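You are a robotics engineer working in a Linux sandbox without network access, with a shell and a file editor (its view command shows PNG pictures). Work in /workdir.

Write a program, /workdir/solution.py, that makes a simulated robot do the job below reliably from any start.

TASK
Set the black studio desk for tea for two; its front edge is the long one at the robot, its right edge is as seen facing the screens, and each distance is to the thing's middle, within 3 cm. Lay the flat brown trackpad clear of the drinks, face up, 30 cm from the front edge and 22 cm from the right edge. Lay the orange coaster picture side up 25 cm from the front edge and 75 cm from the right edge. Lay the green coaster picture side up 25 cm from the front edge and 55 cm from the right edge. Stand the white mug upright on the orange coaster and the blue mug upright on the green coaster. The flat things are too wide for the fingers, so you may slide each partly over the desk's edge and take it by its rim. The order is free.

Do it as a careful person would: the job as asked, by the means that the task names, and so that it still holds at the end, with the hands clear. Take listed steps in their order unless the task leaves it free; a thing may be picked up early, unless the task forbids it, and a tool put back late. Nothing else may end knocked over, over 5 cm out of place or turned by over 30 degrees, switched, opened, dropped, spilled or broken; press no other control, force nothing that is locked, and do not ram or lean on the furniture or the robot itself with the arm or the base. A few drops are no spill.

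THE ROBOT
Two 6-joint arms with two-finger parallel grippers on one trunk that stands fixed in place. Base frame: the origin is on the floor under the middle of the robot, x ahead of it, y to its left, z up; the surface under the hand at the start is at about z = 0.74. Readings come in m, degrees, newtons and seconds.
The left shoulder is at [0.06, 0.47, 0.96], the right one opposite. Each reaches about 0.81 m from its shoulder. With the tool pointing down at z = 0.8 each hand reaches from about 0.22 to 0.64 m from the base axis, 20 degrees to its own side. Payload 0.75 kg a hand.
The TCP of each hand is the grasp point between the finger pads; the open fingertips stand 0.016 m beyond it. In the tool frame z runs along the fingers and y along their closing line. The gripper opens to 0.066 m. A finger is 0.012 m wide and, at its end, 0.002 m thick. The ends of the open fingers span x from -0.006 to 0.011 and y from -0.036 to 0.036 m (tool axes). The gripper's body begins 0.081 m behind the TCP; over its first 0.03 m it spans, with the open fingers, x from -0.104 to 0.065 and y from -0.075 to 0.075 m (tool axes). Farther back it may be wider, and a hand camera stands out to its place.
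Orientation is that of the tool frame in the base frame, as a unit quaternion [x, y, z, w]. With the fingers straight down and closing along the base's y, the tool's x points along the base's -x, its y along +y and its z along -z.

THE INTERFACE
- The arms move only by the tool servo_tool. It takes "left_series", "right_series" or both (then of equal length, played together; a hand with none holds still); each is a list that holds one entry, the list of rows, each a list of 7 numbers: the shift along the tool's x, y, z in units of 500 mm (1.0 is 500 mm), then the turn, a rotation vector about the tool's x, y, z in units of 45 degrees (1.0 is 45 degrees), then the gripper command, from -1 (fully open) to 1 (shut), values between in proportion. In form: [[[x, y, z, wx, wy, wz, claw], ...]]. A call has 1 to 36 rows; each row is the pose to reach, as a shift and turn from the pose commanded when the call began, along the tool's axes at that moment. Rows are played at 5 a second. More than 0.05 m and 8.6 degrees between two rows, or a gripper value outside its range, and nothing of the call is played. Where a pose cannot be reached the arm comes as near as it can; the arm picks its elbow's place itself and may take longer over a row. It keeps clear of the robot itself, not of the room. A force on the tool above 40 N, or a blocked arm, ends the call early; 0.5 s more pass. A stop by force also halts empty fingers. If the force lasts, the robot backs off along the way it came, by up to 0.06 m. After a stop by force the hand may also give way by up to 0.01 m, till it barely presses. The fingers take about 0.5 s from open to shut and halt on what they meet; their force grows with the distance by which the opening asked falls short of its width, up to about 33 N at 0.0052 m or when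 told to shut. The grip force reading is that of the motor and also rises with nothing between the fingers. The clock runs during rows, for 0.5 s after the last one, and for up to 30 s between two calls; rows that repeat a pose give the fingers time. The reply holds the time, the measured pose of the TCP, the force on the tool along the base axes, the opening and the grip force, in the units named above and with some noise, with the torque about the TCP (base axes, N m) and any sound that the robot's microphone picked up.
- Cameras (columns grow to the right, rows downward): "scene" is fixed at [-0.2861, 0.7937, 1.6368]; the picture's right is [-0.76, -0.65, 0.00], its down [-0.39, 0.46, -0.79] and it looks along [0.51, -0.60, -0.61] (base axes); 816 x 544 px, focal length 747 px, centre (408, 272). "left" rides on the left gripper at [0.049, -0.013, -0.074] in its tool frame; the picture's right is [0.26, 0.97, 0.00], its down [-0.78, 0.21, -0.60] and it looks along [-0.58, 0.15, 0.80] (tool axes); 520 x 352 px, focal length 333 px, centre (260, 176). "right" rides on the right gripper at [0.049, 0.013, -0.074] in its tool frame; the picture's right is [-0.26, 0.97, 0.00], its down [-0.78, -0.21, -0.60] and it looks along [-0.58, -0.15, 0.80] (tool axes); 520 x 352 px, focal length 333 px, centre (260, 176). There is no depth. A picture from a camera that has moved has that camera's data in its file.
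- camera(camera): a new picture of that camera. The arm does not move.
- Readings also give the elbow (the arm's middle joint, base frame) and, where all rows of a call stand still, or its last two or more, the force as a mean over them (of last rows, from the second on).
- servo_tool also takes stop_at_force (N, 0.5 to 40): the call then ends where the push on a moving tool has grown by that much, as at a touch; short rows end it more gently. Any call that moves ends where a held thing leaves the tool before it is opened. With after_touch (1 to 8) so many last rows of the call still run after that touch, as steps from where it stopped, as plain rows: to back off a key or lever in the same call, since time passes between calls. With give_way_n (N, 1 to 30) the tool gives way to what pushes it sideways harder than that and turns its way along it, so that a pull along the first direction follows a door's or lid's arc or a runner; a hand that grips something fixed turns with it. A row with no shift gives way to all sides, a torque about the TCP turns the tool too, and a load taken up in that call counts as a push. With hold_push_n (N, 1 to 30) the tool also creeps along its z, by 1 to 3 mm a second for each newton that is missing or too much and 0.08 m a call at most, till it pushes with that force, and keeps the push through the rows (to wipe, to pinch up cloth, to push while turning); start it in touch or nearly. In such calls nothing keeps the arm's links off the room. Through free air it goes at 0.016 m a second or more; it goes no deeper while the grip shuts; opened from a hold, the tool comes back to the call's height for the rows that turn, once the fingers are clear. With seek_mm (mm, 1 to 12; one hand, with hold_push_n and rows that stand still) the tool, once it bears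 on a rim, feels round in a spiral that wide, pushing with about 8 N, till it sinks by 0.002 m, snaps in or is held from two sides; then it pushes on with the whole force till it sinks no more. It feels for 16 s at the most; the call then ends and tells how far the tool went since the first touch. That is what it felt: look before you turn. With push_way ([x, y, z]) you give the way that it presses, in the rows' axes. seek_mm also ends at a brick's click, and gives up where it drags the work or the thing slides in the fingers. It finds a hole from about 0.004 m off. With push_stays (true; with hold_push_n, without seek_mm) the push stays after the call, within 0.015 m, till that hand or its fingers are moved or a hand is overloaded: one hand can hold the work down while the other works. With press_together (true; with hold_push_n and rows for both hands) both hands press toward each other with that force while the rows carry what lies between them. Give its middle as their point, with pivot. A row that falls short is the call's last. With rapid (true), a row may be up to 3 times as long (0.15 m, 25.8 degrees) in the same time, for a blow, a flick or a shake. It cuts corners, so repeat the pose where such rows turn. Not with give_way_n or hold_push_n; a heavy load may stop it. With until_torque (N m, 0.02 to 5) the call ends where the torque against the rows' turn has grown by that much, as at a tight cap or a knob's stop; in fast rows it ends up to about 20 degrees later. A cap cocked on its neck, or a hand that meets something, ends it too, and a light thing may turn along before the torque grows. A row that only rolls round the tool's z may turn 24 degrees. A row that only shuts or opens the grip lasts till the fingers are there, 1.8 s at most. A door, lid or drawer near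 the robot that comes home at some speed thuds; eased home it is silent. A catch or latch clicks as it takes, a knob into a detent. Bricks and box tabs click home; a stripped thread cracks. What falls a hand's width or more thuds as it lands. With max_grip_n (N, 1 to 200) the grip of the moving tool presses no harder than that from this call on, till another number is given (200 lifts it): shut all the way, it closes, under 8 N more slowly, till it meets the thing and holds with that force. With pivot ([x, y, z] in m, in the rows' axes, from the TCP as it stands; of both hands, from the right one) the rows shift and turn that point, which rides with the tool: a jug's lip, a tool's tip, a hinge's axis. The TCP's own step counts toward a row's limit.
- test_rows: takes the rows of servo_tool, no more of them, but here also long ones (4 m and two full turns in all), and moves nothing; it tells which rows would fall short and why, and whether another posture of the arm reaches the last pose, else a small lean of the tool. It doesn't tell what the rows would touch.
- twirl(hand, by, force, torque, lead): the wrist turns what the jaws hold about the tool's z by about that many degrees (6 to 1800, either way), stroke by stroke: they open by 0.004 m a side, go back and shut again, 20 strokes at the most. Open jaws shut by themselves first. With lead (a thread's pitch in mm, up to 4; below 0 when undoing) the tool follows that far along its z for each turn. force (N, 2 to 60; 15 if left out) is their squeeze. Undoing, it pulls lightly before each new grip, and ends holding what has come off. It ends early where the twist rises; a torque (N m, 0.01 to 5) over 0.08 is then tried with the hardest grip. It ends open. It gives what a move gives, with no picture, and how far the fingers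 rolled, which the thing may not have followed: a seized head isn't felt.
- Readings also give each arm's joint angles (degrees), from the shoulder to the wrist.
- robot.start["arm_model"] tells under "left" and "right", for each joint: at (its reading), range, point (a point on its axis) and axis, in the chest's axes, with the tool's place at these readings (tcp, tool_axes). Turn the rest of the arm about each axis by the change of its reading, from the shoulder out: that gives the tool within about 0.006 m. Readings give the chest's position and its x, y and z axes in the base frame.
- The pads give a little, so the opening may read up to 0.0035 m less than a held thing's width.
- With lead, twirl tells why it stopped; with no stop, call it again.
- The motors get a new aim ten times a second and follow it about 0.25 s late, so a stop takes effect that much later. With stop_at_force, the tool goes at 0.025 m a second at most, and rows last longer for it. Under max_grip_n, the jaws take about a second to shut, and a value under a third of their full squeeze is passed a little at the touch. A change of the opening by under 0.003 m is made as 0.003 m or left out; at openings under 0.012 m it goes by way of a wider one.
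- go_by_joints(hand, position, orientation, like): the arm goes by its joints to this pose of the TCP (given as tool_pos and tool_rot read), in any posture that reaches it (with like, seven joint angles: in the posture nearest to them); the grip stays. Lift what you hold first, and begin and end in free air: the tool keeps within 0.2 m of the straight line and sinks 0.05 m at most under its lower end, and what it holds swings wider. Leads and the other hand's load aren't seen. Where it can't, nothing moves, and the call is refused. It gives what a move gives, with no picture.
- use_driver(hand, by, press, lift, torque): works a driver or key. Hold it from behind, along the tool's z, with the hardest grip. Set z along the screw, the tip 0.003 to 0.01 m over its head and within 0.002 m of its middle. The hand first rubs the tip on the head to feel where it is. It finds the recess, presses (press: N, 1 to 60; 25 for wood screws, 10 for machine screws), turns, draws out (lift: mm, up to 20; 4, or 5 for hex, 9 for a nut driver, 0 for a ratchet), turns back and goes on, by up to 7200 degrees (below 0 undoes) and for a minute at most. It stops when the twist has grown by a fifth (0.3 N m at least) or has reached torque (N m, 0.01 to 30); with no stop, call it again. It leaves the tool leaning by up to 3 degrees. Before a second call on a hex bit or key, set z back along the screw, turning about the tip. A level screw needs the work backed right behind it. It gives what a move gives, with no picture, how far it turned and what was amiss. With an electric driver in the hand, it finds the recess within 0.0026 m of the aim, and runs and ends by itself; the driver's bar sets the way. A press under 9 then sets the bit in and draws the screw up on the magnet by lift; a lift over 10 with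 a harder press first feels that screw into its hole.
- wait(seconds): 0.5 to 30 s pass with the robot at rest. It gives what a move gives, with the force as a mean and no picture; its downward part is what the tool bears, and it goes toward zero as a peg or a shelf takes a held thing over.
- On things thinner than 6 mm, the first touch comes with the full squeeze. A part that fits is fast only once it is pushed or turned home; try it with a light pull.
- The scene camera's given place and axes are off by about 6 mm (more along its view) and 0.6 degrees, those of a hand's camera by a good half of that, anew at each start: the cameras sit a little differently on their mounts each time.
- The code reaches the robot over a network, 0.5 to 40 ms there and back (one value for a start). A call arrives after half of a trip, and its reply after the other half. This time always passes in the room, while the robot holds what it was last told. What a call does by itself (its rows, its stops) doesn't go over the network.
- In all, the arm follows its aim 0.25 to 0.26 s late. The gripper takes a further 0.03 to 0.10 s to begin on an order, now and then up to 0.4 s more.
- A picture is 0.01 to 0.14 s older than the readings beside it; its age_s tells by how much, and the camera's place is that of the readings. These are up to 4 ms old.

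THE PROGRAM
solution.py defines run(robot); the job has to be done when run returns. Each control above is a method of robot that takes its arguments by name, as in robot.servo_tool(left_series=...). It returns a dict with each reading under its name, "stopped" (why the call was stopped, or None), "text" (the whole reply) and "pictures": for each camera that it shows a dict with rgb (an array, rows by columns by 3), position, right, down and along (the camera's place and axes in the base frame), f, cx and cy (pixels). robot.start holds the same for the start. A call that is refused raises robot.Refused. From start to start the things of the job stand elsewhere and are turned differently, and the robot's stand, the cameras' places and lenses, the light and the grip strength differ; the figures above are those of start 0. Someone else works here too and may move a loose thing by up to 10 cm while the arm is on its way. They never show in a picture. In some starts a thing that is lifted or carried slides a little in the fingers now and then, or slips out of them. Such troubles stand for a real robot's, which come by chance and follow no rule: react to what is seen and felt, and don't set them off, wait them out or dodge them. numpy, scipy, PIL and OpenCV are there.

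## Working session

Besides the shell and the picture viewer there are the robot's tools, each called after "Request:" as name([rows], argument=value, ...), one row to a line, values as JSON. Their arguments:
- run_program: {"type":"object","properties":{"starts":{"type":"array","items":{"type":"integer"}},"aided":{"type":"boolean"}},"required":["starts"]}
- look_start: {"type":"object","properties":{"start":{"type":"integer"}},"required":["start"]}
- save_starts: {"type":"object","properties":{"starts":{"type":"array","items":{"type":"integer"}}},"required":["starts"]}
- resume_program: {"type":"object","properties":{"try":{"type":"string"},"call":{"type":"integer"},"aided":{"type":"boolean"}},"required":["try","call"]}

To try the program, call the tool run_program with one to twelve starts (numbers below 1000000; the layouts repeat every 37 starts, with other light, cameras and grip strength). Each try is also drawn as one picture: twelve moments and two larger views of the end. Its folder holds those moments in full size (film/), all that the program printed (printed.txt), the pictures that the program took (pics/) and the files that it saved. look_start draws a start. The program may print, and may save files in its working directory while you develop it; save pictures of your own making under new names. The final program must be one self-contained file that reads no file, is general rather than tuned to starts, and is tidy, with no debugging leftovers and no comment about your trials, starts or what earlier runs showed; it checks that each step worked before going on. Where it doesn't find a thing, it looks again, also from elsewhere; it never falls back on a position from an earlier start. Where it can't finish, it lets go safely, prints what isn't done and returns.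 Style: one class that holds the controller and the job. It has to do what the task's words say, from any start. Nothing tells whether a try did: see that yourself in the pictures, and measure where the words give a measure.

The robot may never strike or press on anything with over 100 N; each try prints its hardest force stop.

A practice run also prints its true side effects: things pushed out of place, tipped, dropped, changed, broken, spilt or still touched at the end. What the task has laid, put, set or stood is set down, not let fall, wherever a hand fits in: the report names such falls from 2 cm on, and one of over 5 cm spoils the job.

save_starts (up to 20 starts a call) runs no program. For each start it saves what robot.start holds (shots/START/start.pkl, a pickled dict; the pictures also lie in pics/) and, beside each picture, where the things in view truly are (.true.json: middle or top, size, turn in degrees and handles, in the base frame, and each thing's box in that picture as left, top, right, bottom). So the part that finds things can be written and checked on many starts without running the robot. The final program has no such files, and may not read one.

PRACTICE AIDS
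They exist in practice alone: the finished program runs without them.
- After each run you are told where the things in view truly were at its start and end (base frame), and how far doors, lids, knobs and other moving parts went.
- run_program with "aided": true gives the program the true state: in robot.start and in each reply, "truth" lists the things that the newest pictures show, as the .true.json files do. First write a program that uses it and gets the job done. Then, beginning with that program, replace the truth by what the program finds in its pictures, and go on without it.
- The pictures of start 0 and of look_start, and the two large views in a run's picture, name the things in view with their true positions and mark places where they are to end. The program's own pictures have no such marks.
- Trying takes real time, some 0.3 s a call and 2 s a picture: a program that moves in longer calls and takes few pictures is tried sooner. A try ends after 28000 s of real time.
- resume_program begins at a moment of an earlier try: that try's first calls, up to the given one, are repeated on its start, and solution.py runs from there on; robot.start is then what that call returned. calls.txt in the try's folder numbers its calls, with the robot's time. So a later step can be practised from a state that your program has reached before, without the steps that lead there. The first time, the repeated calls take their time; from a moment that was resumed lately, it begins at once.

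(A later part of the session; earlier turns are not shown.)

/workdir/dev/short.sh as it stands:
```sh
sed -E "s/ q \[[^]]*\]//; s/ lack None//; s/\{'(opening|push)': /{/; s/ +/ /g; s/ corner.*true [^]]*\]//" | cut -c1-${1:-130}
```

```bash
cd /workdir && cat > dev/carry.py <<'E'
import sys,re,numpy as np
for d in sys.argv[1:]:
    out=[];cur=None
    for l in open(d+'/trace.txt'):
        if l.startswith('PLAN'):
            m=re.match(r'PLAN (.*?) (left|right) yaw (\S+) leans \((\d+), (\d+)\)',l)
            cur=dict(n=m[1],h=m[2][0],lean=m[4],rows=[]);out.append(cur)
        elif l.startswith('   mv') and cur is not None:
            m=re.search(r'\[([^\]]*)\] lack .* F \[([^\]]*)\] w (\S+) q \[[^\]]*\] \[([^\]]*)\] \(([^)]*)\)',l)
            if m:
                f=lambda s:np.array([float(x) for x in s.replace(',',' ').split()])
                cur['rows'].append((f(m[1]),f(m[2]),float(m[3]),f(m[4]),f(m[5])))
    s=d[5:]+':'
    for c in out:
        R=c['rows']
        if not R: s+=f" {c['n'][0]}{c['h']}-";continue
        Fm=max(np.linalg.norm(r[1]) for r in R)
        if 'mug' in c['n']:
            H=[r for r in R if r[2]<0.013]
            if not H: s+=f" {c['n'][0]}{c['h']}(nogrip)";continue
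            rel=[r[0][2]-r[4][2]*1e3 for r in H]
            s+=f" {c['n'][0]}{c['h']}{c['lean']}(top {max(r[4][2] for r in H)*1e3-740:.0f} slip {max(rel)-rel[0]:.0f} tilt {max(r[4][1] for r in R):.0f} F{Fm:.0f})"
        else: s+=f" {c['n'][0]}{c['h']}{c['lean']}F{Fm:.0f}"
    print(s)
E
python3 dev/carry.py runs/011_* runs/012_*; grep -c " m [0-9]" runs/012_*/trace.txt
```

```text
011_start1: ol0F26 gl5F30 wl5(top 29 slip 6 tilt 4 F22) br20(top 24 slip 17 tilt 7 F31) tr0F26
011_start35: ol0F24 gl5F24 wl10(top 26 slip 6 tilt 4 F28) br40(top 27 slip 4 tilt 4 F35) gl25F27 bl25(top 33 slip 2 tilt 3 F29) tr0F25
011_start47: ol0F22 gl0F25 wl0(top 28 slip 3 tilt 4 F23) br(nogrip) br30(top 42 slip 0 tilt 7 F36) tr0F24
012_start39: ol0F24 gl10F30 wl0(top 29 slip 4 tilt 3 F22) br20(top 30 slip 5 tilt 5 F32) tr0F27
012_start42: ol0F13 ol5F22 gl10F28 wl0(top 30 slip 4 tilt 3 F22) br20(top 30 slip 2 tilt 2 F28) tr0F25
012_start44: ol0F27 gl20F21 gl10F32 wl5(top 27 slip 5 tilt 3 F24) br35(top 33 slip 2 tilt 3 F30) tr0F21
012_start48: ol0F24 gl10F30 wl5(top 32 slip 3 tilt 2 F22) br25(top 34 slip 1 tilt 4 F27) tr0F26
012_start50: ol0F25 gr0F23 gr0F26 wl5(top 34 slip 1 tilt 2 F25) br20(top 32 slip 3 tilt 6 F26) tr0F26
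012_start51: ol0F25 gr5F24 wl5(top 28 slip 4 tilt 2 F21) br25(top 31 slip 2 tilt 3 F26) tr0F26
012_start52: ol0F23 gl0F25 wl0(top 33 slip 1 tilt 3 F22) br30(top 25 slip 3 tilt 6 F34) tr0F24
012_start53: ol0F23 gr0F27 wl0(top 33 slip 3 tilt 3 F23) br(nogrip) br15(top 31 slip 3 tilt 2 F28) tr0F24
runs/012_start39/trace.txt:3
runs/012_start42/trace.txt:4
runs/012_start44/trace.txt:4
runs/012_start48/trace.txt:3
runs/012_start50/trace.txt:4
runs/012_start51/trace.txt:2
runs/012_start52/trace.txt:1
runs/012_start53/trace.txt:4
```

```bash
cd /workdir && grep -A4 -B2 "^PLAN orange" runs/012_start42/trace.txt | dev/short.sh 170 | head -24; echo; grep -A8 -B2 "^PLAN blue" runs/012_start53/trace.txt | dev/short.sh 170 | head -16
```

```text
look 6 t31 r [ 408 -249 978 -90 -12] | tra t 52/54 c0.5 s2 [-2 2]
look 7 t38 l [281 135 947 1 -5] | gre t 19/20 c0.8 s0 [2 6] | ora t 64/64 c0.8 s0 [3 5]
PLAN orange coaster left yaw -38 leans (0, 0) off [-0. 0.] cost 0.0 from [370.5 169.8] to [500. 200.]
 mv l [376 162 904 -38 0] lack [3 1 1] F [-10 9 0] w 0.066 [368 165] (115.0, 0, 0.74) 
 mv l [383 158 791 -38 0] lack [-4 5 -4] F [ 2 -2 6] w 0.066 [423 135] (113.0, 0, 0.74) 
look 8 t43 l [385 157 789 -38 0] | ora m 49/49 c0.8 s1 [8 5]
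 mv l [393 150 824 -38 7] F [ 8 -7 -8] w 0.066 [445 123] (113.0, 0, 0.74) 
 mv l [391 154 909 -38 7] lack [-1 -1 1] F [ 1 -1 -8] w 0.066 [445 123] (113.0, 0, 0.74) 
look 9 t48 l [346 100 958 3 -5] | gre t 19/19 c0.5 s0 [4 5] | ora m 64/64 c0.8 s0 [5 4]
PLAN orange coaster left yaw -36 leans (5, 0) off [-0. 0.] cost 0.0 from [450.2 127. ] to [500. 200.]
 mv l [449 124 904 -36 5] lack [3 1 1] F [-13 11 0] w 0.066 [445 123] (113.0, 0, 0.74) 
 mv l [462 118 791 -36 5] lack [-5 4 -3] F [ 0 -1 5] w 0.066 [445 123] (113.0, 0, 0.74) 
look 10 t53 l [460 117 789 -36 5] | ora t 32/32 c0.8 s0 [6 3]
 mv l {0.033} [460 117 789 -36 5] F [-2 1 5] w 0.0329 [445 123] (113.0, 0, 0.74) 

look 15 t134 l [426 134 941 -6 -5] | whi t 64/64 c0.9 s0 [-2 5] | ora t 36/36 c0.8 s0 [-3 5]
look 16 t140 r [ 448 -144 941 2 5] | blu t 52/64 c0.8 s0 [1 4] | gre t 24/24 c0.7 s0 [-1 4]
PLAN blue mug right yaw 23 leans (15, 15) off [ 14.1 -33.7] cost 1.0 from [ 552.6 -166.6] to [504.7 -45.4] handle [220. 230.]
 mv r [ 560 -204 905 23 15] lack [-1 0 0] F [-18 -9 0] w 0.0659 [ 552 -171] (-136.0, 0, 0.74) 
 mv r [ 567 -200 883 23 15] lack [-4 -2 -5] F [4 2 6] w 0.0659 [ 494 -161] (-135.0, 0, 0.74) 
look 17 t144 r [ 567 -200 883 23 15]
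 mv r [ 560 -204 884 23 15] lack [ 4 3 26] F [-2 -1 -8] w 0.0659 [ 477 -158] (-136.0, 0, 0.74) 
 mv r [ 565 -201 909 23 15] lack [-1 0 1] F [-2 -1 -8] w 0.0659 [ 477 -158] (-136.0, 0, 0.74) 
look 18 t148 r [ 452 -141 945 2 5] | blu m 44/52 c0.7 s0 [0 3] | gre t 24/24 c0.7 s0 [-1 3]
PLAN blue mug right yaw 25 leans (15, 15) off [ 15.6 -33. ] cost 1.0 from [ 476.4 -155. ] to [504.8 -45.5] handle [230.]
 mv r [ 482 -191 906 25 15] lack [ 3 0 -1] F [15 12 -1] w 0.0659 [ 477 -158] (-136.0, 0, 0.74) 
 mv r [ 489 -189 897 25 15] lack [ -1 -1 -19] F [2 3 5] w 0.0659 [ 477 -158] (-136.0, 0, 0.74) 
 mv r [ 489 -189 879 25 15] lack [-1 0 -1] F [3 2 6] w 0.0659 [ 477 -158] (-136.0, 0, 0.74) 
look 19 t152 r [ 489 -190 878 25 15] | blu t 14/20 c0.7 s0 [0 3]
 mv r {0.043} [ 489 -190 877 25 15] F [3 2 7] w 0.043 [ 477 -158] (-136.0, 0, 0.74) 
 mv r [ 496 -188 812 25 15] lack [2 2 1] F [-8 -6 5] w 0.043 [ 477 -158] (-136.0, 0, 0.74) 
```

Request:
run_program(starts=[54,55,56,59,61,62,63,64,65,66,67,69], aided=true)

```text
start 54: the program ran to its end; ended at 209 s after 140 calls; force stops 0; side effects: none; picture: runs/013_start54/film.png
truly, at the start (base frame, m): trackpad middle [0.412, -0.288, 0.744], turned -93.0 degrees; studio desk top top [0.655, 0.09, 0.74], turned -90.0 degrees; printed coaster middle [0.363, 0.144, 0.743], turned 2.0 degrees; printed coaster middle [0.367, 0.004, 0.743], turned -86.0 degrees; mug middle [0.577, 0.335, 0.787], turned -131.0 degrees; mug middle [0.622, -0.138, 0.787], turned 23.0 degrees; stream alerts knob middle [0.352, 0.36, 0.779], turned to 135.0 degrees (shut 0.0, open 270.0); stream music knob middle [0.402, 0.36, 0.779], turned to 135.0 degrees (shut 0.0, open 270.0); stream game knob middle [0.352, 0.41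, 0.779], turned to 135.0 degrees (shut 0.0, open 270.0); stream voice knob middle [0.402, 0.41, 0.779], turned to 0.0 degrees (shut 0.0, open 270.0); stream outro button middle [0.339, 0.472, 0.773], slid to -0.0 (shut 0.0, open 0.003); stream break button middle [0.37, 0.472, 0.773], slid to -0.0 (shut 0.0, open 0.003); stream controller middle [0.372, 0.465, 0.755], turned -90.0 degrees
truly, at the end (base frame, m): trackpad middle [0.602, -0.329, 0.744], turned -91.0 degrees; studio desk top top [0.655, 0.09, 0.74], turned -90.0 degrees; printed coaster middle [0.541, 0.199, 0.743], turned 1.0 degrees; printed coaster middle [0.544, 0.002, 0.743], turned -87.0 degrees; mug middle [0.528, 0.187, 0.793], turned -130.0 degrees; mug middle [0.563, 0.008, 0.793], turned 23.0 degrees; stream alerts knob middle [0.352, 0.36, 0.779], turned to 135.0 degrees (shut 0.0, open 270.0); stream game knob middle [0.352, 0.41, 0.779], turned to 135.0 degrees (shut 0.0, open 270.0); stream outro button middle [0.339, 0.472, 0.773], slid to -0.0 (shut 0.0, open 0.003); stream music knob middle [0.402, 0.36, 0.779], turned to 135.0 degrees (shut 0.0, open 270.0); stream voice knob middle [0.402, 0.41, 0.779], turned to 0.0 degrees (shut 0.0, open 270.0); stream break button middle [0.37, 0.472, 0.773], slid to -0.0 (shut 0.0, open 0.003); stream intro button middle [0.339, 0.508, 0.773], slid to -0.0 (shut 0.0, open 0.003); stream controller middle [0.372, 0.465, 0.755], turned -90.0 degrees; stream screen button middle [0.37, 0.508, 0.773], slid to -0.0 (shut 0.0, open 0.003)
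truly, parts that move: stream alerts knob turns from 0 (shut) to 270 (open) degrees: 135 at the start, 135 to 135 on the way, 135 at the end; stream music knob turns from 0 (shut) to 270 (open) degrees: 135 at the start, 135 to 135 on the way, 135 at the end; stream game knob turns from 0 (shut) to 270 (open) degrees: 135 at the start, 135 to 135 on the way, 135 at the end; stream voice knob turns from 0 (shut) to 270 (open) degrees: 0 at the start, 0 to 0 on the way, 0 at the end; stream outro button slides from 0 (shut) to 3 (open) mm: -0 at the start, -0 to -0 on the way, -0 at the end; stream break button slides from 0 (shut) to 3 (open) mm: -0 at the start, -0 to -0 on the way, -0 at the end; stream screen button slides from 0 (shut) to 3 (open) mm: -0 at the start, -0 to -0 on the way, -0 at the end; stream intro button slides from 0 (shut) to 3 (open) mm: -0 at the start, -0 to -0 on the way, -0 at the end
Done: the trackpad is 0.4 cm from its place.
Done: the orange coaster is 0.9 cm from its place.
Done: the green coaster is 0.9 cm from its place.
Done: the white mug is 0.2 cm from its place.
Done: the blue mug is 0.5 cm from its place.

start 55: the program ran to its end; ended at 238 s after 165 calls; force stops 0; side effects: none; picture: runs/013_start55/film.png
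truly, at the start (base frame, m): trackpad middle [0.358, -0.334, 0.744], turned -93.0 degrees; studio desk top top [0.655, 0.04, 0.74], turned -90.0 degrees; printed coaster middle [0.415, 0.098, 0.743], turned -77.0 degrees; printed coaster middle [0.364, -0.049, 0.743], turned 33.0 degrees; mug middle [0.623, 0.34, 0.787], turned -11.0 degrees; mug middle [0.602, -0.211, 0.787], turned 121.0 degrees; stream alerts knob middle [0.352, 0.31, 0.779], turned to 135.0 degrees (shut 0.0, open 270.0); stream music knob middle [0.402, 0.31, 0.779], turned to 135.0 degrees (shut 0.0, open 270.0); stream game knob middle [0.352, 0.36, 0.779], turned to 135.0 degrees (shut 0.0, open 270.0); stream voice knob middle [0.402, 0.36, 0.779], turned to 0.0 degrees (shut 0.0, open 270.0); stream outro button middle [0.339, 0.422, 0.773], slid to -0.0 (shut 0.0, open 0.003); stream break button middle [0.37, 0.422, 0.773], slid to -0.0 (shut 0.0, open 0.003); stream controller middle [0.372, 0.415, 0.755], turned -90.0 degrees; stream intro button middle [0.339, 0.458, 0.773], slid to -0.0 (shut 0.0, open 0.003); stream screen button middle [0.37, 0.458, 0.773], slid to -0.0 (shut 0.0, open 0.003)
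truly, at the end (base frame, m): trackpad middle [0.604, -0.374, 0.744], turned -93.0 degrees; studio desk top top [0.655, 0.04, 0.74], turned -90.0 degrees; printed coaster middle [0.549, 0.161, 0.743], turned -77.0 degrees; printed coaster middle [0.553, -0.042, 0.743], turned 33.0 degrees; mug middle [0.566, 0.163, 0.793], turned -5.0 degrees; mug middle [0.555, -0.022, 0.793], turned 95.0 degrees; stream game knob middle [0.352, 0.36, 0.779], turned to 135.0 degrees (shut 0.0, open 270.0); stream outro button middle [0.339, 0.422, 0.773], slid to -0.0 (shut 0.0, open 0.003); stream alerts knob middle [0.352, 0.31, 0.779], turned to 135.0 degrees (shut 0.0, open 270.0); stream intro button middle [0.339, 0.458, 0.773], slid to -0.0 (shut 0.0, open 0.003); stream break button middle [0.37, 0.422, 0.773], slid to -0.0 (shut 0.0, open 0.003); stream voice knob middle [0.402, 0.36, 0.779], turned to 0.0 degrees (shut 0.0, open 270.0); stream screen button middle [0.37, 0.458, 0.773], slid to -0.0 (shut 0.0, open 0.003); stream clip button middle [0.339, 0.494, 0.773], slid to -0.0 (shut 0.0, open 0.003); stream music knob middle [0.402, 0.31, 0.779], turned to 135.0 degrees (shut 0.0, open 270.0); stream controller middle [0.372, 0.415, 0.755], turned -90.0 degrees
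truly, parts that move: stream alerts knob turns from 0 (shut) to 270 (open) degrees: 135 at the start, 135 to 135 on the way, 135 at the end; stream music knob turns from 0 (shut) to 270 (open) degrees: 135 at the start, 135 to 135 on the way, 135 at the end; stream game knob turns from 0 (shut) to 270 (open) degrees: 135 at the start, 135 to 135 on the way, 135 at the end; stream voice knob turns from 0 (shut) to 270 (open) degrees: 0 at the start, 0 to 0 on the way, 0 at the end; stream outro button slides from 0 (shut) to 3 (open) mm: -0 at the start, -0 to -0 on the way, -0 at the end; stream break button slides from 0 (shut) to 3 (open) mm: -0 at the start, -0 to -0 on the way, -0 at the end; stream intro button slides from 0 (shut) to 3 (open) mm: -0 at the start, -0 to -0 on the way, -0 at the end; stream screen button slides from 0 (shut) to 3 (open) mm: -0 at the start, -0 to -0 on the way, -0 at the end
Done: the trackpad is 0.6 cm from its place.
Done: the orange coaster is 0.9 cm from its place.
Done: the green coaster is 0.5 cm from its place.
Done: the white mug is 0.4 cm from its place.
Done: the blue mug is 0.7 cm from its place.

start 56: the program ran to its end; ended at 222 s after 152 calls; force stops 0; side effects: none; picture: runs/013_start56/film.png
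truly, at the start (base frame, m): trackpad middle [0.393, -0.26, 0.744], turned -93.0 degrees; studio desk top top [0.655, 0.09, 0.74], turned -90.0 degrees; printed coaster middle [0.419, 0.159, 0.743], turned -174.0 degrees; printed coaster middle [0.43, 0.01, 0.743], turned 144.0 degrees; mug middle [0.558, 0.341, 0.787], turned -24.0 degrees; mug middle [0.55, -0.162, 0.787], turned 20.0 degrees; stream music knob middle [0.402, 0.36, 0.779], turned to 135.0 degrees (shut 0.0, open 270.0); stream alerts knob middle [0.352, 0.36, 0.779], turned to 135.0 degrees (shut 0.0, open 270.0); stream voice knob middle [0.402, 0.41, 0.779], turned to 0.0 degrees (shut 0.0, open 270.0); stream game knob middle [0.352, 0.41, 0.779], turned to 135.0 degrees (shut 0.0, open 270.0); stream controller middle [0.372, 0.465, 0.755], turned -90.0 degrees; space bar middle [0.74, 0.1, 0.753], slid to -0.0 (shut 0.0, open 0.003); mixer main fader middle [0.76, 0.315, 0.85], slid to -0.0 (shut 0.0, open 0.06); typing key c middle [0.761, 0.154, 0.753], slid to -0.0 (shut 0.0, open 0.002); typing key x middle [0.761, 0.176, 0.753], slid to -0.0 (shut 0.0, open 0.002); typing key v middle [0.761, 0.133, 0.753], slid to -0.0 (shut 0.0, open 0.002)
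truly, at the end (base frame, m): trackpad middle [0.6, -0.327, 0.744], turned -91.0 degrees; studio desk top top [0.655, 0.09, 0.74], turned -90.0 degrees; printed coaster middle [0.549, 0.192, 0.743], turned -171.0 degrees; printed coaster middle [0.55, 0.004, 0.743], turned 144.0 degrees; mug middle [0.563, 0.184, 0.793], turned -26.0 degrees; mug middle [0.565, 0.016, 0.793], turned 29.0 degrees; stream alerts knob middle [0.352, 0.36, 0.779], turned to 135.0 degrees (shut 0.0, open 270.0); stream game knob middle [0.352, 0.41, 0.779], turned to 135.0 degrees (shut 0.0, open 270.0); stream music knob middle [0.402, 0.36, 0.779], turned to 135.0 degrees (shut 0.0, open 270.0); stream outro button middle [0.339, 0.472, 0.773], slid to -0.0 (shut 0.0, open 0.003); stream voice knob middle [0.402, 0.41, 0.779], turned to 0.0 degrees (shut 0.0, open 270.0); stream break button middle [0.37, 0.472, 0.773], slid to -0.0 (shut 0.0, open 0.003); stream intro button middle [0.339, 0.508, 0.773], slid to -0.0 (shut 0.0, open 0.003); stream controller middle [0.372, 0.465, 0.755], turned -90.0 degrees; stream screen button middle [0.37, 0.508, 0.773], slid to -0.0 (shut 0.0, open 0.003); stream clip button middle [0.339, 0.544, 0.773], slid to -0.0 (shut 0.0, open 0.003)
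truly, parts that move: stream music knob turns from 0 (shut) to 270 (open) degrees: 135 at the start, 135 to 135 on the way, 135 at the end; stream alerts knob turns from 0 (shut) to 270 (open) degrees: 135 at the start, 135 to 135 on the way, 135 at the end; stream voice knob turns from 0 (shut) to 270 (open) degrees: 0 at the start, 0 to 0 on the way, 0 at the end; stream game knob turns from 0 (shut) to 270 (open) degrees: 135 at the start, 135 to 135 on the way, 135 at the end; space bar slides from 0 (shut) to 3 (open) mm: -0 at the start, -0 to -0 on the way, -0 at the end; mixer main fader slides from 0 (shut) to 60 (open) mm: -0 at the start, -0 to -0 on the way, -0 at the end; typing key c slides from 0 (shut) to 2 (open) mm: -0 at the start, -0 to -0 on the way, -0 at the end; typing key x slides from 0 (shut) to 2 (open) mm: -0 at the start, -0 to -0 on the way, -0 at the end
Done: the trackpad is 0.7 cm from its place.
Done: the orange coaster is 0.7 cm from its place.
Done: the green coaster is 0.8 cm from its place.
Done: the white mug is 0.1 cm from its place.
Done: the blue mug is 0.3 cm from its place.

start 59: the program ran to its end; ended at 237 s after 157 calls; force stops 0; side effects: none; picture: runs/013_start59/film.png
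truly, at the start (base frame, m): trackpad middle [0.299, -0.314, 0.744], turned -93.0 degrees; studio desk top top [0.605, 0.04, 0.74], turned -90.0 degrees; printed coaster middle [0.344, 0.115, 0.743], turned -60.0 degrees; printed coaster middle [0.328, -0.047, 0.743], turned 90.0 degrees; mug middle [0.596, 0.329, 0.787], turned 178.0 degrees; mug middle [0.528, -0.163, 0.787], turned -13.0 degrees; stream music knob middle [0.352, 0.31, 0.779], turned to 135.0 degrees (shut 0.0, open 270.0); stream alerts knob middle [0.302, 0.31, 0.779], turned to 135.0 degrees (shut 0.0, open 270.0); stream voice knob middle [0.352, 0.36, 0.779], turned to 0.0 degrees (shut 0.0, open 270.0); stream game knob middle [0.302, 0.36, 0.779], turned to 135.0 degrees (shut 0.0, open 270.0); stream break button middle [0.32, 0.422, 0.773], slid to -0.0 (shut 0.0, open 0.003); stream controller middle [0.322, 0.415, 0.755], turned -90.0 degrees; stream outro button middle [0.289, 0.422, 0.773], slid to -0.0 (shut 0.0, open 0.003); stream screen button middle [0.32, 0.458, 0.773], slid to -0.0 (shut 0.0, open 0.003); stream intro button middle [0.289, 0.458, 0.773], slid to -0.0 (shut 0.0, open 0.003); mixer main fader middle [0.71, 0.265, 0.85], slid to -0.0 (shut 0.0, open 0.06)
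truly, at the end (base frame, m): trackpad middle [0.55, -0.38, 0.744], turned -93.0 degrees; studio desk top top [0.605, 0.04, 0.74], turned -90.0 degrees; printed coaster middle [0.507, 0.149, 0.743], turned -61.0 degrees; printed coaster middle [0.51, -0.051, 0.743], turned 90.0 degrees; mug middle [0.491, 0.15, 0.793], turned -178.0 degrees; mug middle [0.522, -0.054, 0.793], turned -14.0 degrees; stream game knob middle [0.302, 0.36, 0.779], turned to 135.0 degrees (shut 0.0, open 270.0); stream outro button middle [0.289, 0.422, 0.773], slid to -0.0 (shut 0.0, open 0.003); stream voice knob middle [0.352, 0.36, 0.779], turned to 0.0 degrees (shut 0.0, open 270.0); stream break button middle [0.32, 0.422, 0.773], slid to -0.0 (shut 0.0, open 0.003); stream alerts knob middle [0.302, 0.31, 0.779], turned to 135.0 degrees (shut 0.0, open 270.0); stream intro button middle [0.289, 0.458, 0.773], slid to -0.0 (shut 0.0, open 0.003); stream music knob middle [0.352, 0.31, 0.779], turned to 135.0 degrees (shut 0.0, open 270.0); stream screen button middle [0.32, 0.458, 0.773], slid to -0.0 (shut 0.0, open 0.003); stream controller middle [0.322, 0.415, 0.755], turned -90.0 degrees; stream clip button middle [0.289, 0.494, 0.773], slid to -0.0 (shut 0.0, open 0.003)
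truly, parts that move: stream music knob turns from 0 (shut) to 270 (open) degrees: 135 at the start, 135 to 135 on the way, 135 at the end; stream alerts knob turns from 0 (shut) to 270 (open) degrees: 135 at the start, 135 to 135 on the way, 135 at the end; stream voice knob turns from 0 (shut) to 270 (open) degrees: 0 at the start, 0 to 0 on the way, 0 at the end; stream game knob turns from 0 (shut) to 270 (open) degrees: 135 at the start, 135 to 135 on the way, 135 at the end; stream break button slides from 0 (shut) to 3 (open) mm: -0 at the start, -0 to -0 on the way, -0 at the end; stream outro button slides from 0 (shut) to 3 (open) mm: -0 at the start, -0 to -0 on the way, -0 at the end; stream screen button slides from 0 (shut) to 3 (open) mm: -0 at the start, -0 to -0 on the way, -0 at the end; stream intro button slides from 0 (shut) to 3 (open) mm: -0 at the start, -0 to -0 on the way, -0 at the end
Done: the trackpad is 0.5 cm from its place.
Done: the orange coaster is 0.4 cm from its place.
Done: the green coaster is 0.8 cm from its place.
Done: the white mug is 0.3 cm from its place.
Done: the blue mug is 0.6 cm from its place.

start 61: the program ran to its end; ended at 329 s after 209 calls; force stops 0; side effects: none; picture: runs/013_start61/film.png
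truly, at the start (base frame, m): trackpad middle [0.304, -0.29, 0.744], turned -93.0 degrees; studio desk top top [0.605, 0.09, 0.74], turned -90.0 degrees; printed coaster middle [0.372, 0.147, 0.743], turned 179.0 degrees; printed coaster middle [0.376, -0.003, 0.743], turned 177.0 degrees; mug middle [0.544, 0.321, 0.787], turned 88.0 degrees; mug middle [0.473, -0.145, 0.787], turned 1.0 degrees; stream alerts knob middle [0.302, 0.36, 0.779], turned to 135.0 degrees (shut 0.0, open 270.0); stream music knob middle [0.352, 0.36, 0.779], turned to 135.0 degrees (shut 0.0, open 270.0); stream game knob middle [0.302, 0.41, 0.779], turned to 135.0 degrees (shut 0.0, open 270.0); stream voice knob middle [0.352, 0.41, 0.779], turned to 0.0 degrees (shut 0.0, open 270.0); backup drive plug middle [0.75, -0.148, 0.79], turned 82.0 degrees; enter key middle [0.722, -0.06, 0.753], slid to -0.0 (shut 0.0, open 0.003); stream break button middle [0.32, 0.472, 0.773], slid to -0.0 (shut 0.0, open 0.003); stream outro button middle [0.289, 0.472, 0.773], slid to -0.0 (shut 0.0, open 0.003); stream controller middle [0.322, 0.465, 0.755], turned -90.0 degrees; typing key solidus middle [0.711, 0.003, 0.753], slid to -0.0 (shut 0.0, open 0.002)
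truly, at the end (base frame, m): trackpad middle [0.549, -0.33, 0.744], turned -93.0 degrees; studio desk top top [0.605, 0.09, 0.74], turned -90.0 degrees; printed coaster middle [0.503, 0.195, 0.743], turned 179.0 degrees; printed coaster middle [0.503, -0.003, 0.743], turned 179.0 degrees; mug middle [0.499, 0.212, 0.793], turned 84.0 degrees; mug middle [0.52, 0.014, 0.793], turned 37.0 degrees; stream alerts knob middle [0.302, 0.36, 0.779], turned to 135.0 degrees (shut 0.0, open 270.0); stream game knob middle [0.302, 0.41, 0.779], turned to 135.0 degrees (shut 0.0, open 270.0); stream music knob middle [0.352, 0.36, 0.779], turned to 135.0 degrees (shut 0.0, open 270.0); stream voice knob middle [0.352, 0.41, 0.779], turned to 0.0 degrees (shut 0.0, open 270.0); stream outro button middle [0.289, 0.472, 0.773], slid to -0.0 (shut 0.0, open 0.003); stream break button middle [0.32, 0.472, 0.773], slid to -0.0 (shut 0.0, open 0.003); stream intro button middle [0.289, 0.508, 0.773], slid to -0.0 (shut 0.0, open 0.003); stream controller middle [0.322, 0.465, 0.755], turned -90.0 degrees; stream screen button middle [0.32, 0.508, 0.773], slid to -0.0 (shut 0.0, open 0.003)
truly, parts that move: stream alerts knob turns from 0 (shut) to 270 (open) degrees: 135 at the start, 135 to 135 on the way, 135 at the end; stream music knob turns from 0 (shut) to 270 (open) degrees: 135 at the start, 135 to 135 on the way, 135 at the end; stream game knob turns from 0 (shut) to 270 (open) degrees: 135 at the start, 135 to 135 on the way, 135 at the end; stream voice knob turns from 0 (shut) to 270 (open) degrees: 0 at the start, 0 to 0 on the way, 0 at the end; enter key slides from 0 (shut) to 3 (open) mm: -0 at the start, -0 to -0 on the way, -0 at the end; stream break button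 slides from 0 (shut) to 3 (open) mm: -0 at the start, -0 to -0 on the way, -0 at the end; stream outro button slides from 0 (shut) to 3 (open) mm: -0 at the start, -0 to -0 on the way, -0 at the end; typing key solidus slides from 0 (shut) to 2 (open) mm: -0 at the start, -0 to -0 on the way, -0 at the end
Done: the trackpad is 0.5 cm from its place.
Done: the orange coaster is 0.4 cm from its place.
Done: the green coaster is 0.2 cm from its place.
Done: the white mug is 0.4 cm from its place.
Done: the blue mug is 0.7 cm from its place.

start 62: the program ran to its end; ended at 222 s after 150 calls; force stops 0; side effects: none; picture: runs/013_start62/film.png
truly, at the start (base frame, m): trackpad middle [0.418, -0.325, 0.744], turned -93.0 degrees; studio desk top top [0.655, 0.04, 0.74], turned -90.0 degrees; printed coaster middle [0.423, 0.106, 0.743], turned -69.0 degrees; printed coaster middle [0.375, -0.048, 0.743], turned -150.0 degrees; mug middle [0.569, 0.385, 0.787], turned -173.0 degrees; mug middle [0.57, -0.2, 0.787], turned 115.0 degrees; stream music knob middle [0.402, 0.31, 0.779], turned to 135.0 degrees (shut 0.0, open 270.0); stream alerts knob middle [0.352, 0.31, 0.779], turned to 135.0 degrees (shut 0.0, open 270.0); stream voice knob middle [0.402, 0.36, 0.779], turned to 0.0 degrees (shut 0.0, open 270.0); stream game knob middle [0.352, 0.36, 0.779], turned to 135.0 degrees (shut 0.0, open 270.0); stream break button middle [0.37, 0.422, 0.773], slid to -0.0 (shut 0.0, open 0.003); stream outro button middle [0.339, 0.422, 0.773], slid to -0.0 (shut 0.0, open 0.003); stream controller middle [0.372, 0.415, 0.755], turned -90.0 degrees; stream screen button middle [0.37, 0.458, 0.773], slid to -0.0 (shut 0.0, open 0.003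); stream intro button middle [0.339, 0.458, 0.773], slid to -0.0 (shut 0.0, open 0.003); stream camera button middle [0.37, 0.494, 0.773], slid to -0.0 (shut 0.0, open 0.003)
truly, at the end (base frame, m): trackpad middle [0.6, -0.381, 0.744], turned -92.0 degrees; studio desk top top [0.655, 0.04, 0.74], turned -90.0 degrees; printed coaster middle [0.556, 0.144, 0.743], turned -68.0 degrees; printed coaster middle [0.551, -0.047, 0.743], turned -149.0 degrees; mug middle [0.54, 0.144, 0.793], turned -164.0 degrees; mug middle [0.546, -0.03, 0.793], turned 108.0 degrees; stream game knob middle [0.352, 0.36, 0.779], turned to 135.0 degrees (shut 0.0, open 270.0); stream outro button middle [0.339, 0.422, 0.773], slid to -0.0 (shut 0.0, open 0.003); stream alerts knob middle [0.352, 0.31, 0.779], turned to 135.0 degrees (shut 0.0, open 270.0); stream break button middle [0.37, 0.422, 0.773], slid to -0.0 (shut 0.0, open 0.003); stream intro button middle [0.339, 0.458, 0.773], slid to -0.0 (shut 0.0, open 0.003); stream voice knob middle [0.402, 0.36, 0.779], turned to 0.0 degrees (shut 0.0, open 270.0); stream screen button middle [0.37, 0.458, 0.773], slid to -0.0 (shut 0.0, open 0.003); stream music knob middle [0.402, 0.31, 0.779], turned to 135.0 degrees (shut 0.0, open 270.0); stream clip button middle [0.339, 0.494, 0.773], slid to -0.0 (shut 0.0, open 0.003); stream controller middle [0.372, 0.415, 0.755], turned -90.0 degrees
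truly, parts that move: stream music knob turns from 0 (shut) to 270 (open) degrees: 135 at the start, 135 to 135 on the way, 135 at the end; stream alerts knob turns from 0 (shut) to 270 (open) degrees: 135 at the start, 135 to 135 on the way, 135 at the end; stream voice knob turns from 0 (shut) to 270 (open) degrees: 0 at the start, 0 to 0 on the way, 0 at the end; stream game knob turns from 0 (shut) to 270 (open) degrees: 135 at the start, 135 to 135 on the way, 135 at the end; stream break button slides from 0 (shut) to 3 (open) mm: -0 at the start, -0 to -0 on the way, -0 at the end; stream outro button slides from 0 (shut) to 3 (open) mm: -0 at the start, -0 to -0 on the way, -0 at the end; stream screen button slides from 0 (shut) to 3 (open) mm: -0 at the start, -0 to -0 on the way, -0 at the end; stream intro button slides from 0 (shut) to 3 (open) mm: -0 at the start, -0 to -0 on the way, -0 at the end
Done: the trackpad is 0.5 cm from its place.
Done: the orange coaster is 0.3 cm from its place.
Done: the green coaster is 0.7 cm from its place.
Done: the white mug is 0.6 cm from its place.
Done: the blue mug is 0.3 cm from its place.

start 63: the program ran to its end; ended at 227 s after 144 calls; force stops 0; side effects: none; picture: runs/013_start63/film.png
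truly, at the start (base frame, m): trackpad middle [0.316, -0.309, 0.744], turned -93.0 degrees; studio desk top top [0.605, 0.04, 0.74], turned -90.0 degrees; printed coaster middle [0.352, 0.101, 0.743], turned -174.0 degrees; printed coaster middle [0.302, -0.068, 0.743], turned 149.0 degrees; mug middle [0.467, 0.314, 0.787], turned 71.0 degrees; mug middle [0.597, -0.217, 0.787], turned 112.0 degrees; stream music knob middle [0.352, 0.31, 0.779], turned to 135.0 degrees (shut 0.0, open 270.0); stream alerts knob middle [0.302, 0.31, 0.779], turned to 135.0 degrees (shut 0.0, open 270.0); stream voice knob middle [0.352, 0.36, 0.779], turned to 0.0 degrees (shut 0.0, open 270.0); stream game knob middle [0.302, 0.36, 0.779], turned to 135.0 degrees (shut 0.0, open 270.0); stream break button middle [0.32, 0.422, 0.773], slid to -0.0 (shut 0.0, open 0.003); stream outro button middle [0.289, 0.422, 0.773], slid to -0.0 (shut 0.0, open 0.003); stream controller middle [0.322, 0.415, 0.755], turned -90.0 degrees; stream screen button middle [0.32, 0.458, 0.773], slid to -0.0 (shut 0.0, open 0.003); stream intro button middle [0.289, 0.458, 0.773], slid to -0.0 (shut 0.0, open 0.003); mixer main fader middle [0.71, 0.265, 0.85], slid to -0.0 (shut 0.0, open 0.06)
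truly, at the end (base frame, m): trackpad middle [0.547, -0.382, 0.744], turned -92.0 degrees; studio desk top top [0.605, 0.04, 0.74], turned -90.0 degrees; printed coaster middle [0.501, 0.152, 0.743], turned -174.0 degrees; printed coaster middle [0.503, -0.043, 0.743], turned 150.0 degrees; mug middle [0.508, 0.169, 0.793], turned 71.0 degrees; mug middle [0.489, -0.027, 0.793], turned 116.0 degrees; stream game knob middle [0.302, 0.36, 0.779], turned to 135.0 degrees (shut 0.0, open 270.0); stream voice knob middle [0.352, 0.36, 0.779], turned to 0.0 degrees (shut 0.0, open 270.0); stream outro button middle [0.289, 0.422, 0.773], slid to -0.0 (shut 0.0, open 0.003); stream break button middle [0.32, 0.422, 0.773], slid to -0.0 (shut 0.0, open 0.003); stream alerts knob middle [0.302, 0.31, 0.779], turned to 135.0 degrees (shut 0.0, open 270.0); stream music knob middle [0.352, 0.31, 0.779], turned to 135.0 degrees (shut 0.0, open 270.0); stream intro button middle [0.289, 0.458, 0.773], slid to -0.0 (shut 0.0, open 0.003); stream screen button middle [0.32, 0.458, 0.773], slid to -0.0 (shut 0.0, open 0.003); stream controller middle [0.322, 0.415, 0.755], turned -90.0 degrees; stream clip button middle [0.289, 0.494, 0.773], slid to -0.0 (shut 0.0, open 0.003)
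truly, parts that move: stream music knob turns from 0 (shut) to 270 (open) degrees: 135 at the start, 135 to 135 on the way, 135 at the end; stream alerts knob turns from 0 (shut) to 270 (open) degrees: 135 at the start, 135 to 135 on the way, 135 at the end; stream voice knob turns from 0 (shut) to 270 (open) degrees: 0 at the start, 0 to 0 on the way, 0 at the end; stream game knob turns from 0 (shut) to 270 (open) degrees: 135 at the start, 135 to 135 on the way, 135 at the end; stream break button slides from 0 (shut) to 3 (open) mm: -0 at the start, -0 to -0 on the way, -0 at the end; stream outro button slides from 0 (shut) to 3 (open) mm: -0 at the start, -0 to -0 on the way, -0 at the end; stream screen button slides from 0 (shut) to 3 (open) mm: -0 at the start, -0 to -0 on the way, -0 at the end; stream intro button slides from 0 (shut) to 3 (open) mm: -0 at the start, -0 to -0 on the way, -0 at the end
Done: the trackpad is 0.6 cm from its place.
Done: the orange coaster is 0.2 cm from its place.
Done: the green coaster is 0.9 cm from its place.
Done: the white mug is 0.2 cm from its place.
Done: the blue mug is 0.4 cm from its place.

start 64: the program ran to its end; ended at 226 s after 153 calls; force stops 0; side effects: none; picture: runs/013_start64/film.png
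truly, at the start (base frame, m): trackpad middle [0.303, -0.301, 0.744], turned -93.0 degrees; studio desk top top [0.605, 0.04, 0.74], turned -90.0 degrees; printed coaster middle [0.362, 0.091, 0.743], turned 7.0 degrees; printed coaster middle [0.39, -0.045, 0.743], turned -85.0 degrees; mug middle [0.592, 0.369, 0.787], turned -4.0 degrees; mug middle [0.57, -0.2, 0.787], turned 19.0 degrees; stream music knob middle [0.352, 0.31, 0.779], turned to 135.0 degrees (shut 0.0, open 270.0); stream alerts knob middle [0.302, 0.31, 0.779], turned to 135.0 degrees (shut 0.0, open 270.0); stream voice knob middle [0.352, 0.36, 0.779], turned to 0.0 degrees (shut 0.0, open 270.0); stream game knob middle [0.302, 0.36, 0.779], turned to 135.0 degrees (shut 0.0, open 270.0); stream break button middle [0.32, 0.422, 0.773], slid to -0.0 (shut 0.0, open 0.003); stream outro button middle [0.289, 0.422, 0.773], slid to -0.0 (shut 0.0, open 0.003); stream controller middle [0.322, 0.415, 0.755], turned -90.0 degrees; backup drive plug middle [0.75, -0.198, 0.79], turned 82.0 degrees; enter key middle [0.722, -0.11, 0.753], slid to -0.0 (shut 0.0, open 0.003)
truly, at the end (base frame, m): trackpad middle [0.557, -0.372, 0.744], turned -93.0 degrees; studio desk top top [0.605, 0.04, 0.74], turned -90.0 degrees; printed coaster middle [0.505, 0.148, 0.743], turned 7.0 degrees; printed coaster middle [0.507, -0.05, 0.743], turned -85.0 degrees; mug middle [0.524, 0.151, 0.793], turned -11.0 degrees; mug middle [0.524, -0.047, 0.793], turned 15.0 degrees; stream game knob middle [0.302, 0.36, 0.779], turned to 135.0 degrees (shut 0.0, open 270.0); stream outro button middle [0.289, 0.422, 0.773], slid to -0.0 (shut 0.0, open 0.003); stream voice knob middle [0.352, 0.36, 0.779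], turned to 0.0 degrees (shut 0.0, open 270.0); stream break button middle [0.32, 0.422, 0.773], slid to -0.0 (shut 0.0, open 0.003); stream alerts knob middle [0.302, 0.31, 0.779], turned to 135.0 degrees (shut 0.0, open 270.0); stream intro button middle [0.289, 0.458, 0.773], slid to -0.0 (shut 0.0, open 0.003); stream screen button middle [0.32, 0.458, 0.773], slid to -0.0 (shut 0.0, open 0.003); stream music knob middle [0.352, 0.31, 0.779], turned to 135.0 degrees (shut 0.0, open 270.0); stream controller middle [0.322, 0.415, 0.755], turned -90.0 degrees; stream clip button middle [0.289, 0.494, 0.773], slid to -0.0 (shut 0.0, open 0.003)
truly, parts that move: stream music knob turns from 0 (shut) to 270 (open) degrees: 135 at the start, 135 to 135 on the way, 135 at the end; stream alerts knob turns from 0 (shut) to 270 (open) degrees: 135 at the start, 135 to 135 on the way, 135 at the end; stream voice knob turns from 0 (shut) to 270 (open) degrees: 0 at the start, 0 to 0 on the way, 0 at the end; stream game knob turns from 0 (shut) to 270 (open) degrees: 135 at the start, 135 to 135 on the way, 135 at the end; stream break button slides from 0 (shut) to 3 (open) mm: -0 at the start, -0 to -0 on the way, -0 at the end; stream outro button slides from 0 (shut) to 3 (open) mm: -0 at the start, -0 to -0 on the way, -0 at the end; enter key slides from 0 (shut) to 3 (open) mm: -0 at the start, -0 to -0 on the way, -0 at the end; stream screen button slides from 0 (shut) to 3 (open) mm: -0 at the start, -0 to -0 on the way, -0 at the end
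Done: the trackpad is 0.7 cm from its place.
Done: the orange coaster is 0.5 cm from its place.
Done: the green coaster is 0.4 cm from its place.
Done: the white mug is 0.7 cm from its place.
Done: the blue mug is 0.2 cm from its place.

start 65: the program ran to its end; ended at 209 s after 144 calls; force stops 0; side effects: none; picture: runs/013_start65/film.png
truly, at the start (base frame, m): trackpad middle [0.454, -0.295, 0.744], turned -93.0 degrees; studio desk top top [0.655, 0.09, 0.74], turned -90.0 degrees; printed coaster middle [0.414, 0.155, 0.743], turned 158.0 degrees; printed coaster middle [0.381, 0.005, 0.743], turned 75.0 degrees; mug middle [0.528, 0.327, 0.787], turned -165.0 degrees; mug middle [0.63, -0.145, 0.787], turned -66.0 degrees; stream music knob middle [0.402, 0.36, 0.779], turned to 135.0 degrees (shut 0.0, open 270.0); stream alerts knob middle [0.352, 0.36, 0.779], turned to 135.0 degrees (shut 0.0, open 270.0); stream voice knob middle [0.402, 0.41, 0.779], turned to 0.0 degrees (shut 0.0, open 270.0); stream game knob middle [0.352, 0.41, 0.779], turned to 135.0 degrees (shut 0.0, open 270.0); stream break button middle [0.37, 0.472, 0.773], slid to -0.0 (shut 0.0, open 0.003); stream controller middle [0.372, 0.465, 0.755], turned -90.0 degrees; space bar middle [0.74, 0.1, 0.753], slid to -0.0 (shut 0.0, open 0.003); stream screen button middle [0.37, 0.508, 0.773], slid to -0.0 (shut 0.0, open 0.003); mixer main fader middle [0.76, 0.315, 0.85], slid to -0.0 (shut 0.0, open 0.06); typing key v middle [0.761, 0.132, 0.753], slid to -0.0 (shut 0.0, open 0.002)
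truly, at the end (base frame, m): trackpad middle [0.602, -0.326, 0.744], turned -92.0 degrees; studio desk top top [0.655, 0.09, 0.74], turned -90.0 degrees; printed coaster middle [0.547, 0.196, 0.743], turned 157.0 degrees; printed coaster middle [0.546, 0.001, 0.743], turned 75.0 degrees; mug middle [0.532, 0.191, 0.793], turned -161.0 degrees; mug middle [0.551, -0.016, 0.793], turned -66.0 degrees; stream alerts knob middle [0.352, 0.36, 0.779], turned to 135.0 degrees (shut 0.0, open 270.0); stream game knob middle [0.352, 0.41, 0.779], turned to 135.0 degrees (shut 0.0, open 270.0); stream outro button middle [0.339, 0.472, 0.773], slid to -0.0 (shut 0.0, open 0.003); stream music knob middle [0.402, 0.36, 0.779], turned to 135.0 degrees (shut 0.0, open 270.0); stream voice knob middle [0.402, 0.41, 0.779], turned to 0.0 degrees (shut 0.0, open 270.0); stream break button middle [0.37, 0.472, 0.773], slid to -0.0 (shut 0.0, open 0.003); stream intro button middle [0.339, 0.508, 0.773], slid to -0.0 (shut 0.0, open 0.003); stream controller middle [0.372, 0.465, 0.755], turned -90.0 degrees; stream screen button middle [0.37, 0.508, 0.773], slid to -0.0 (shut 0.0, open 0.003); stream clip button middle [0.339, 0.544, 0.773], slid to -0.0 (shut 0.0, open 0.003)
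truly, parts that move: stream music knob turns from 0 (shut) to 270 (open) degrees: 135 at the start, 135 to 135 on the way, 135 at the end; stream alerts knob turns from 0 (shut) to 270 (open) degrees: 135 at the start, 135 to 135 on the way, 135 at the end; stream voice knob turns from 0 (shut) to 270 (open) degrees: 0 at the start, 0 to 0 on the way, 0 at the end; stream game knob turns from 0 (shut) to 270 (open) degrees: 135 at the start, 135 to 135 on the way, 135 at the end; stream break button slides from 0 (shut) to 3 (open) mm: -0 at the start, -0 to -0 on the way, -0 at the end; space bar slides from 0 (shut) to 3 (open) mm: -0 at the start, -0 to -0 on the way, -0 at the end; stream screen button slides from 0 (shut) to 3 (open) mm: -0 at the start, -0 to -0 on the way, -0 at the end; mixer main fader slides from 0 (shut) to 60 (open) mm: -0 at the start, -0 to -0 on the way, -0 at the end
Done: the trackpad is 0.7 cm from its place.
Done: the orange coaster is 0.2 cm from its place.
Done: the green coaster is 0.6 cm from its place.
Done: the white mug is 0.3 cm from its place.
Done: the blue mug is 0.1 cm from its place.

start 66: the program ran to its end; ended at 230 s after 152 calls; force stops 0; side effects: none; picture: runs/013_start66/film.png
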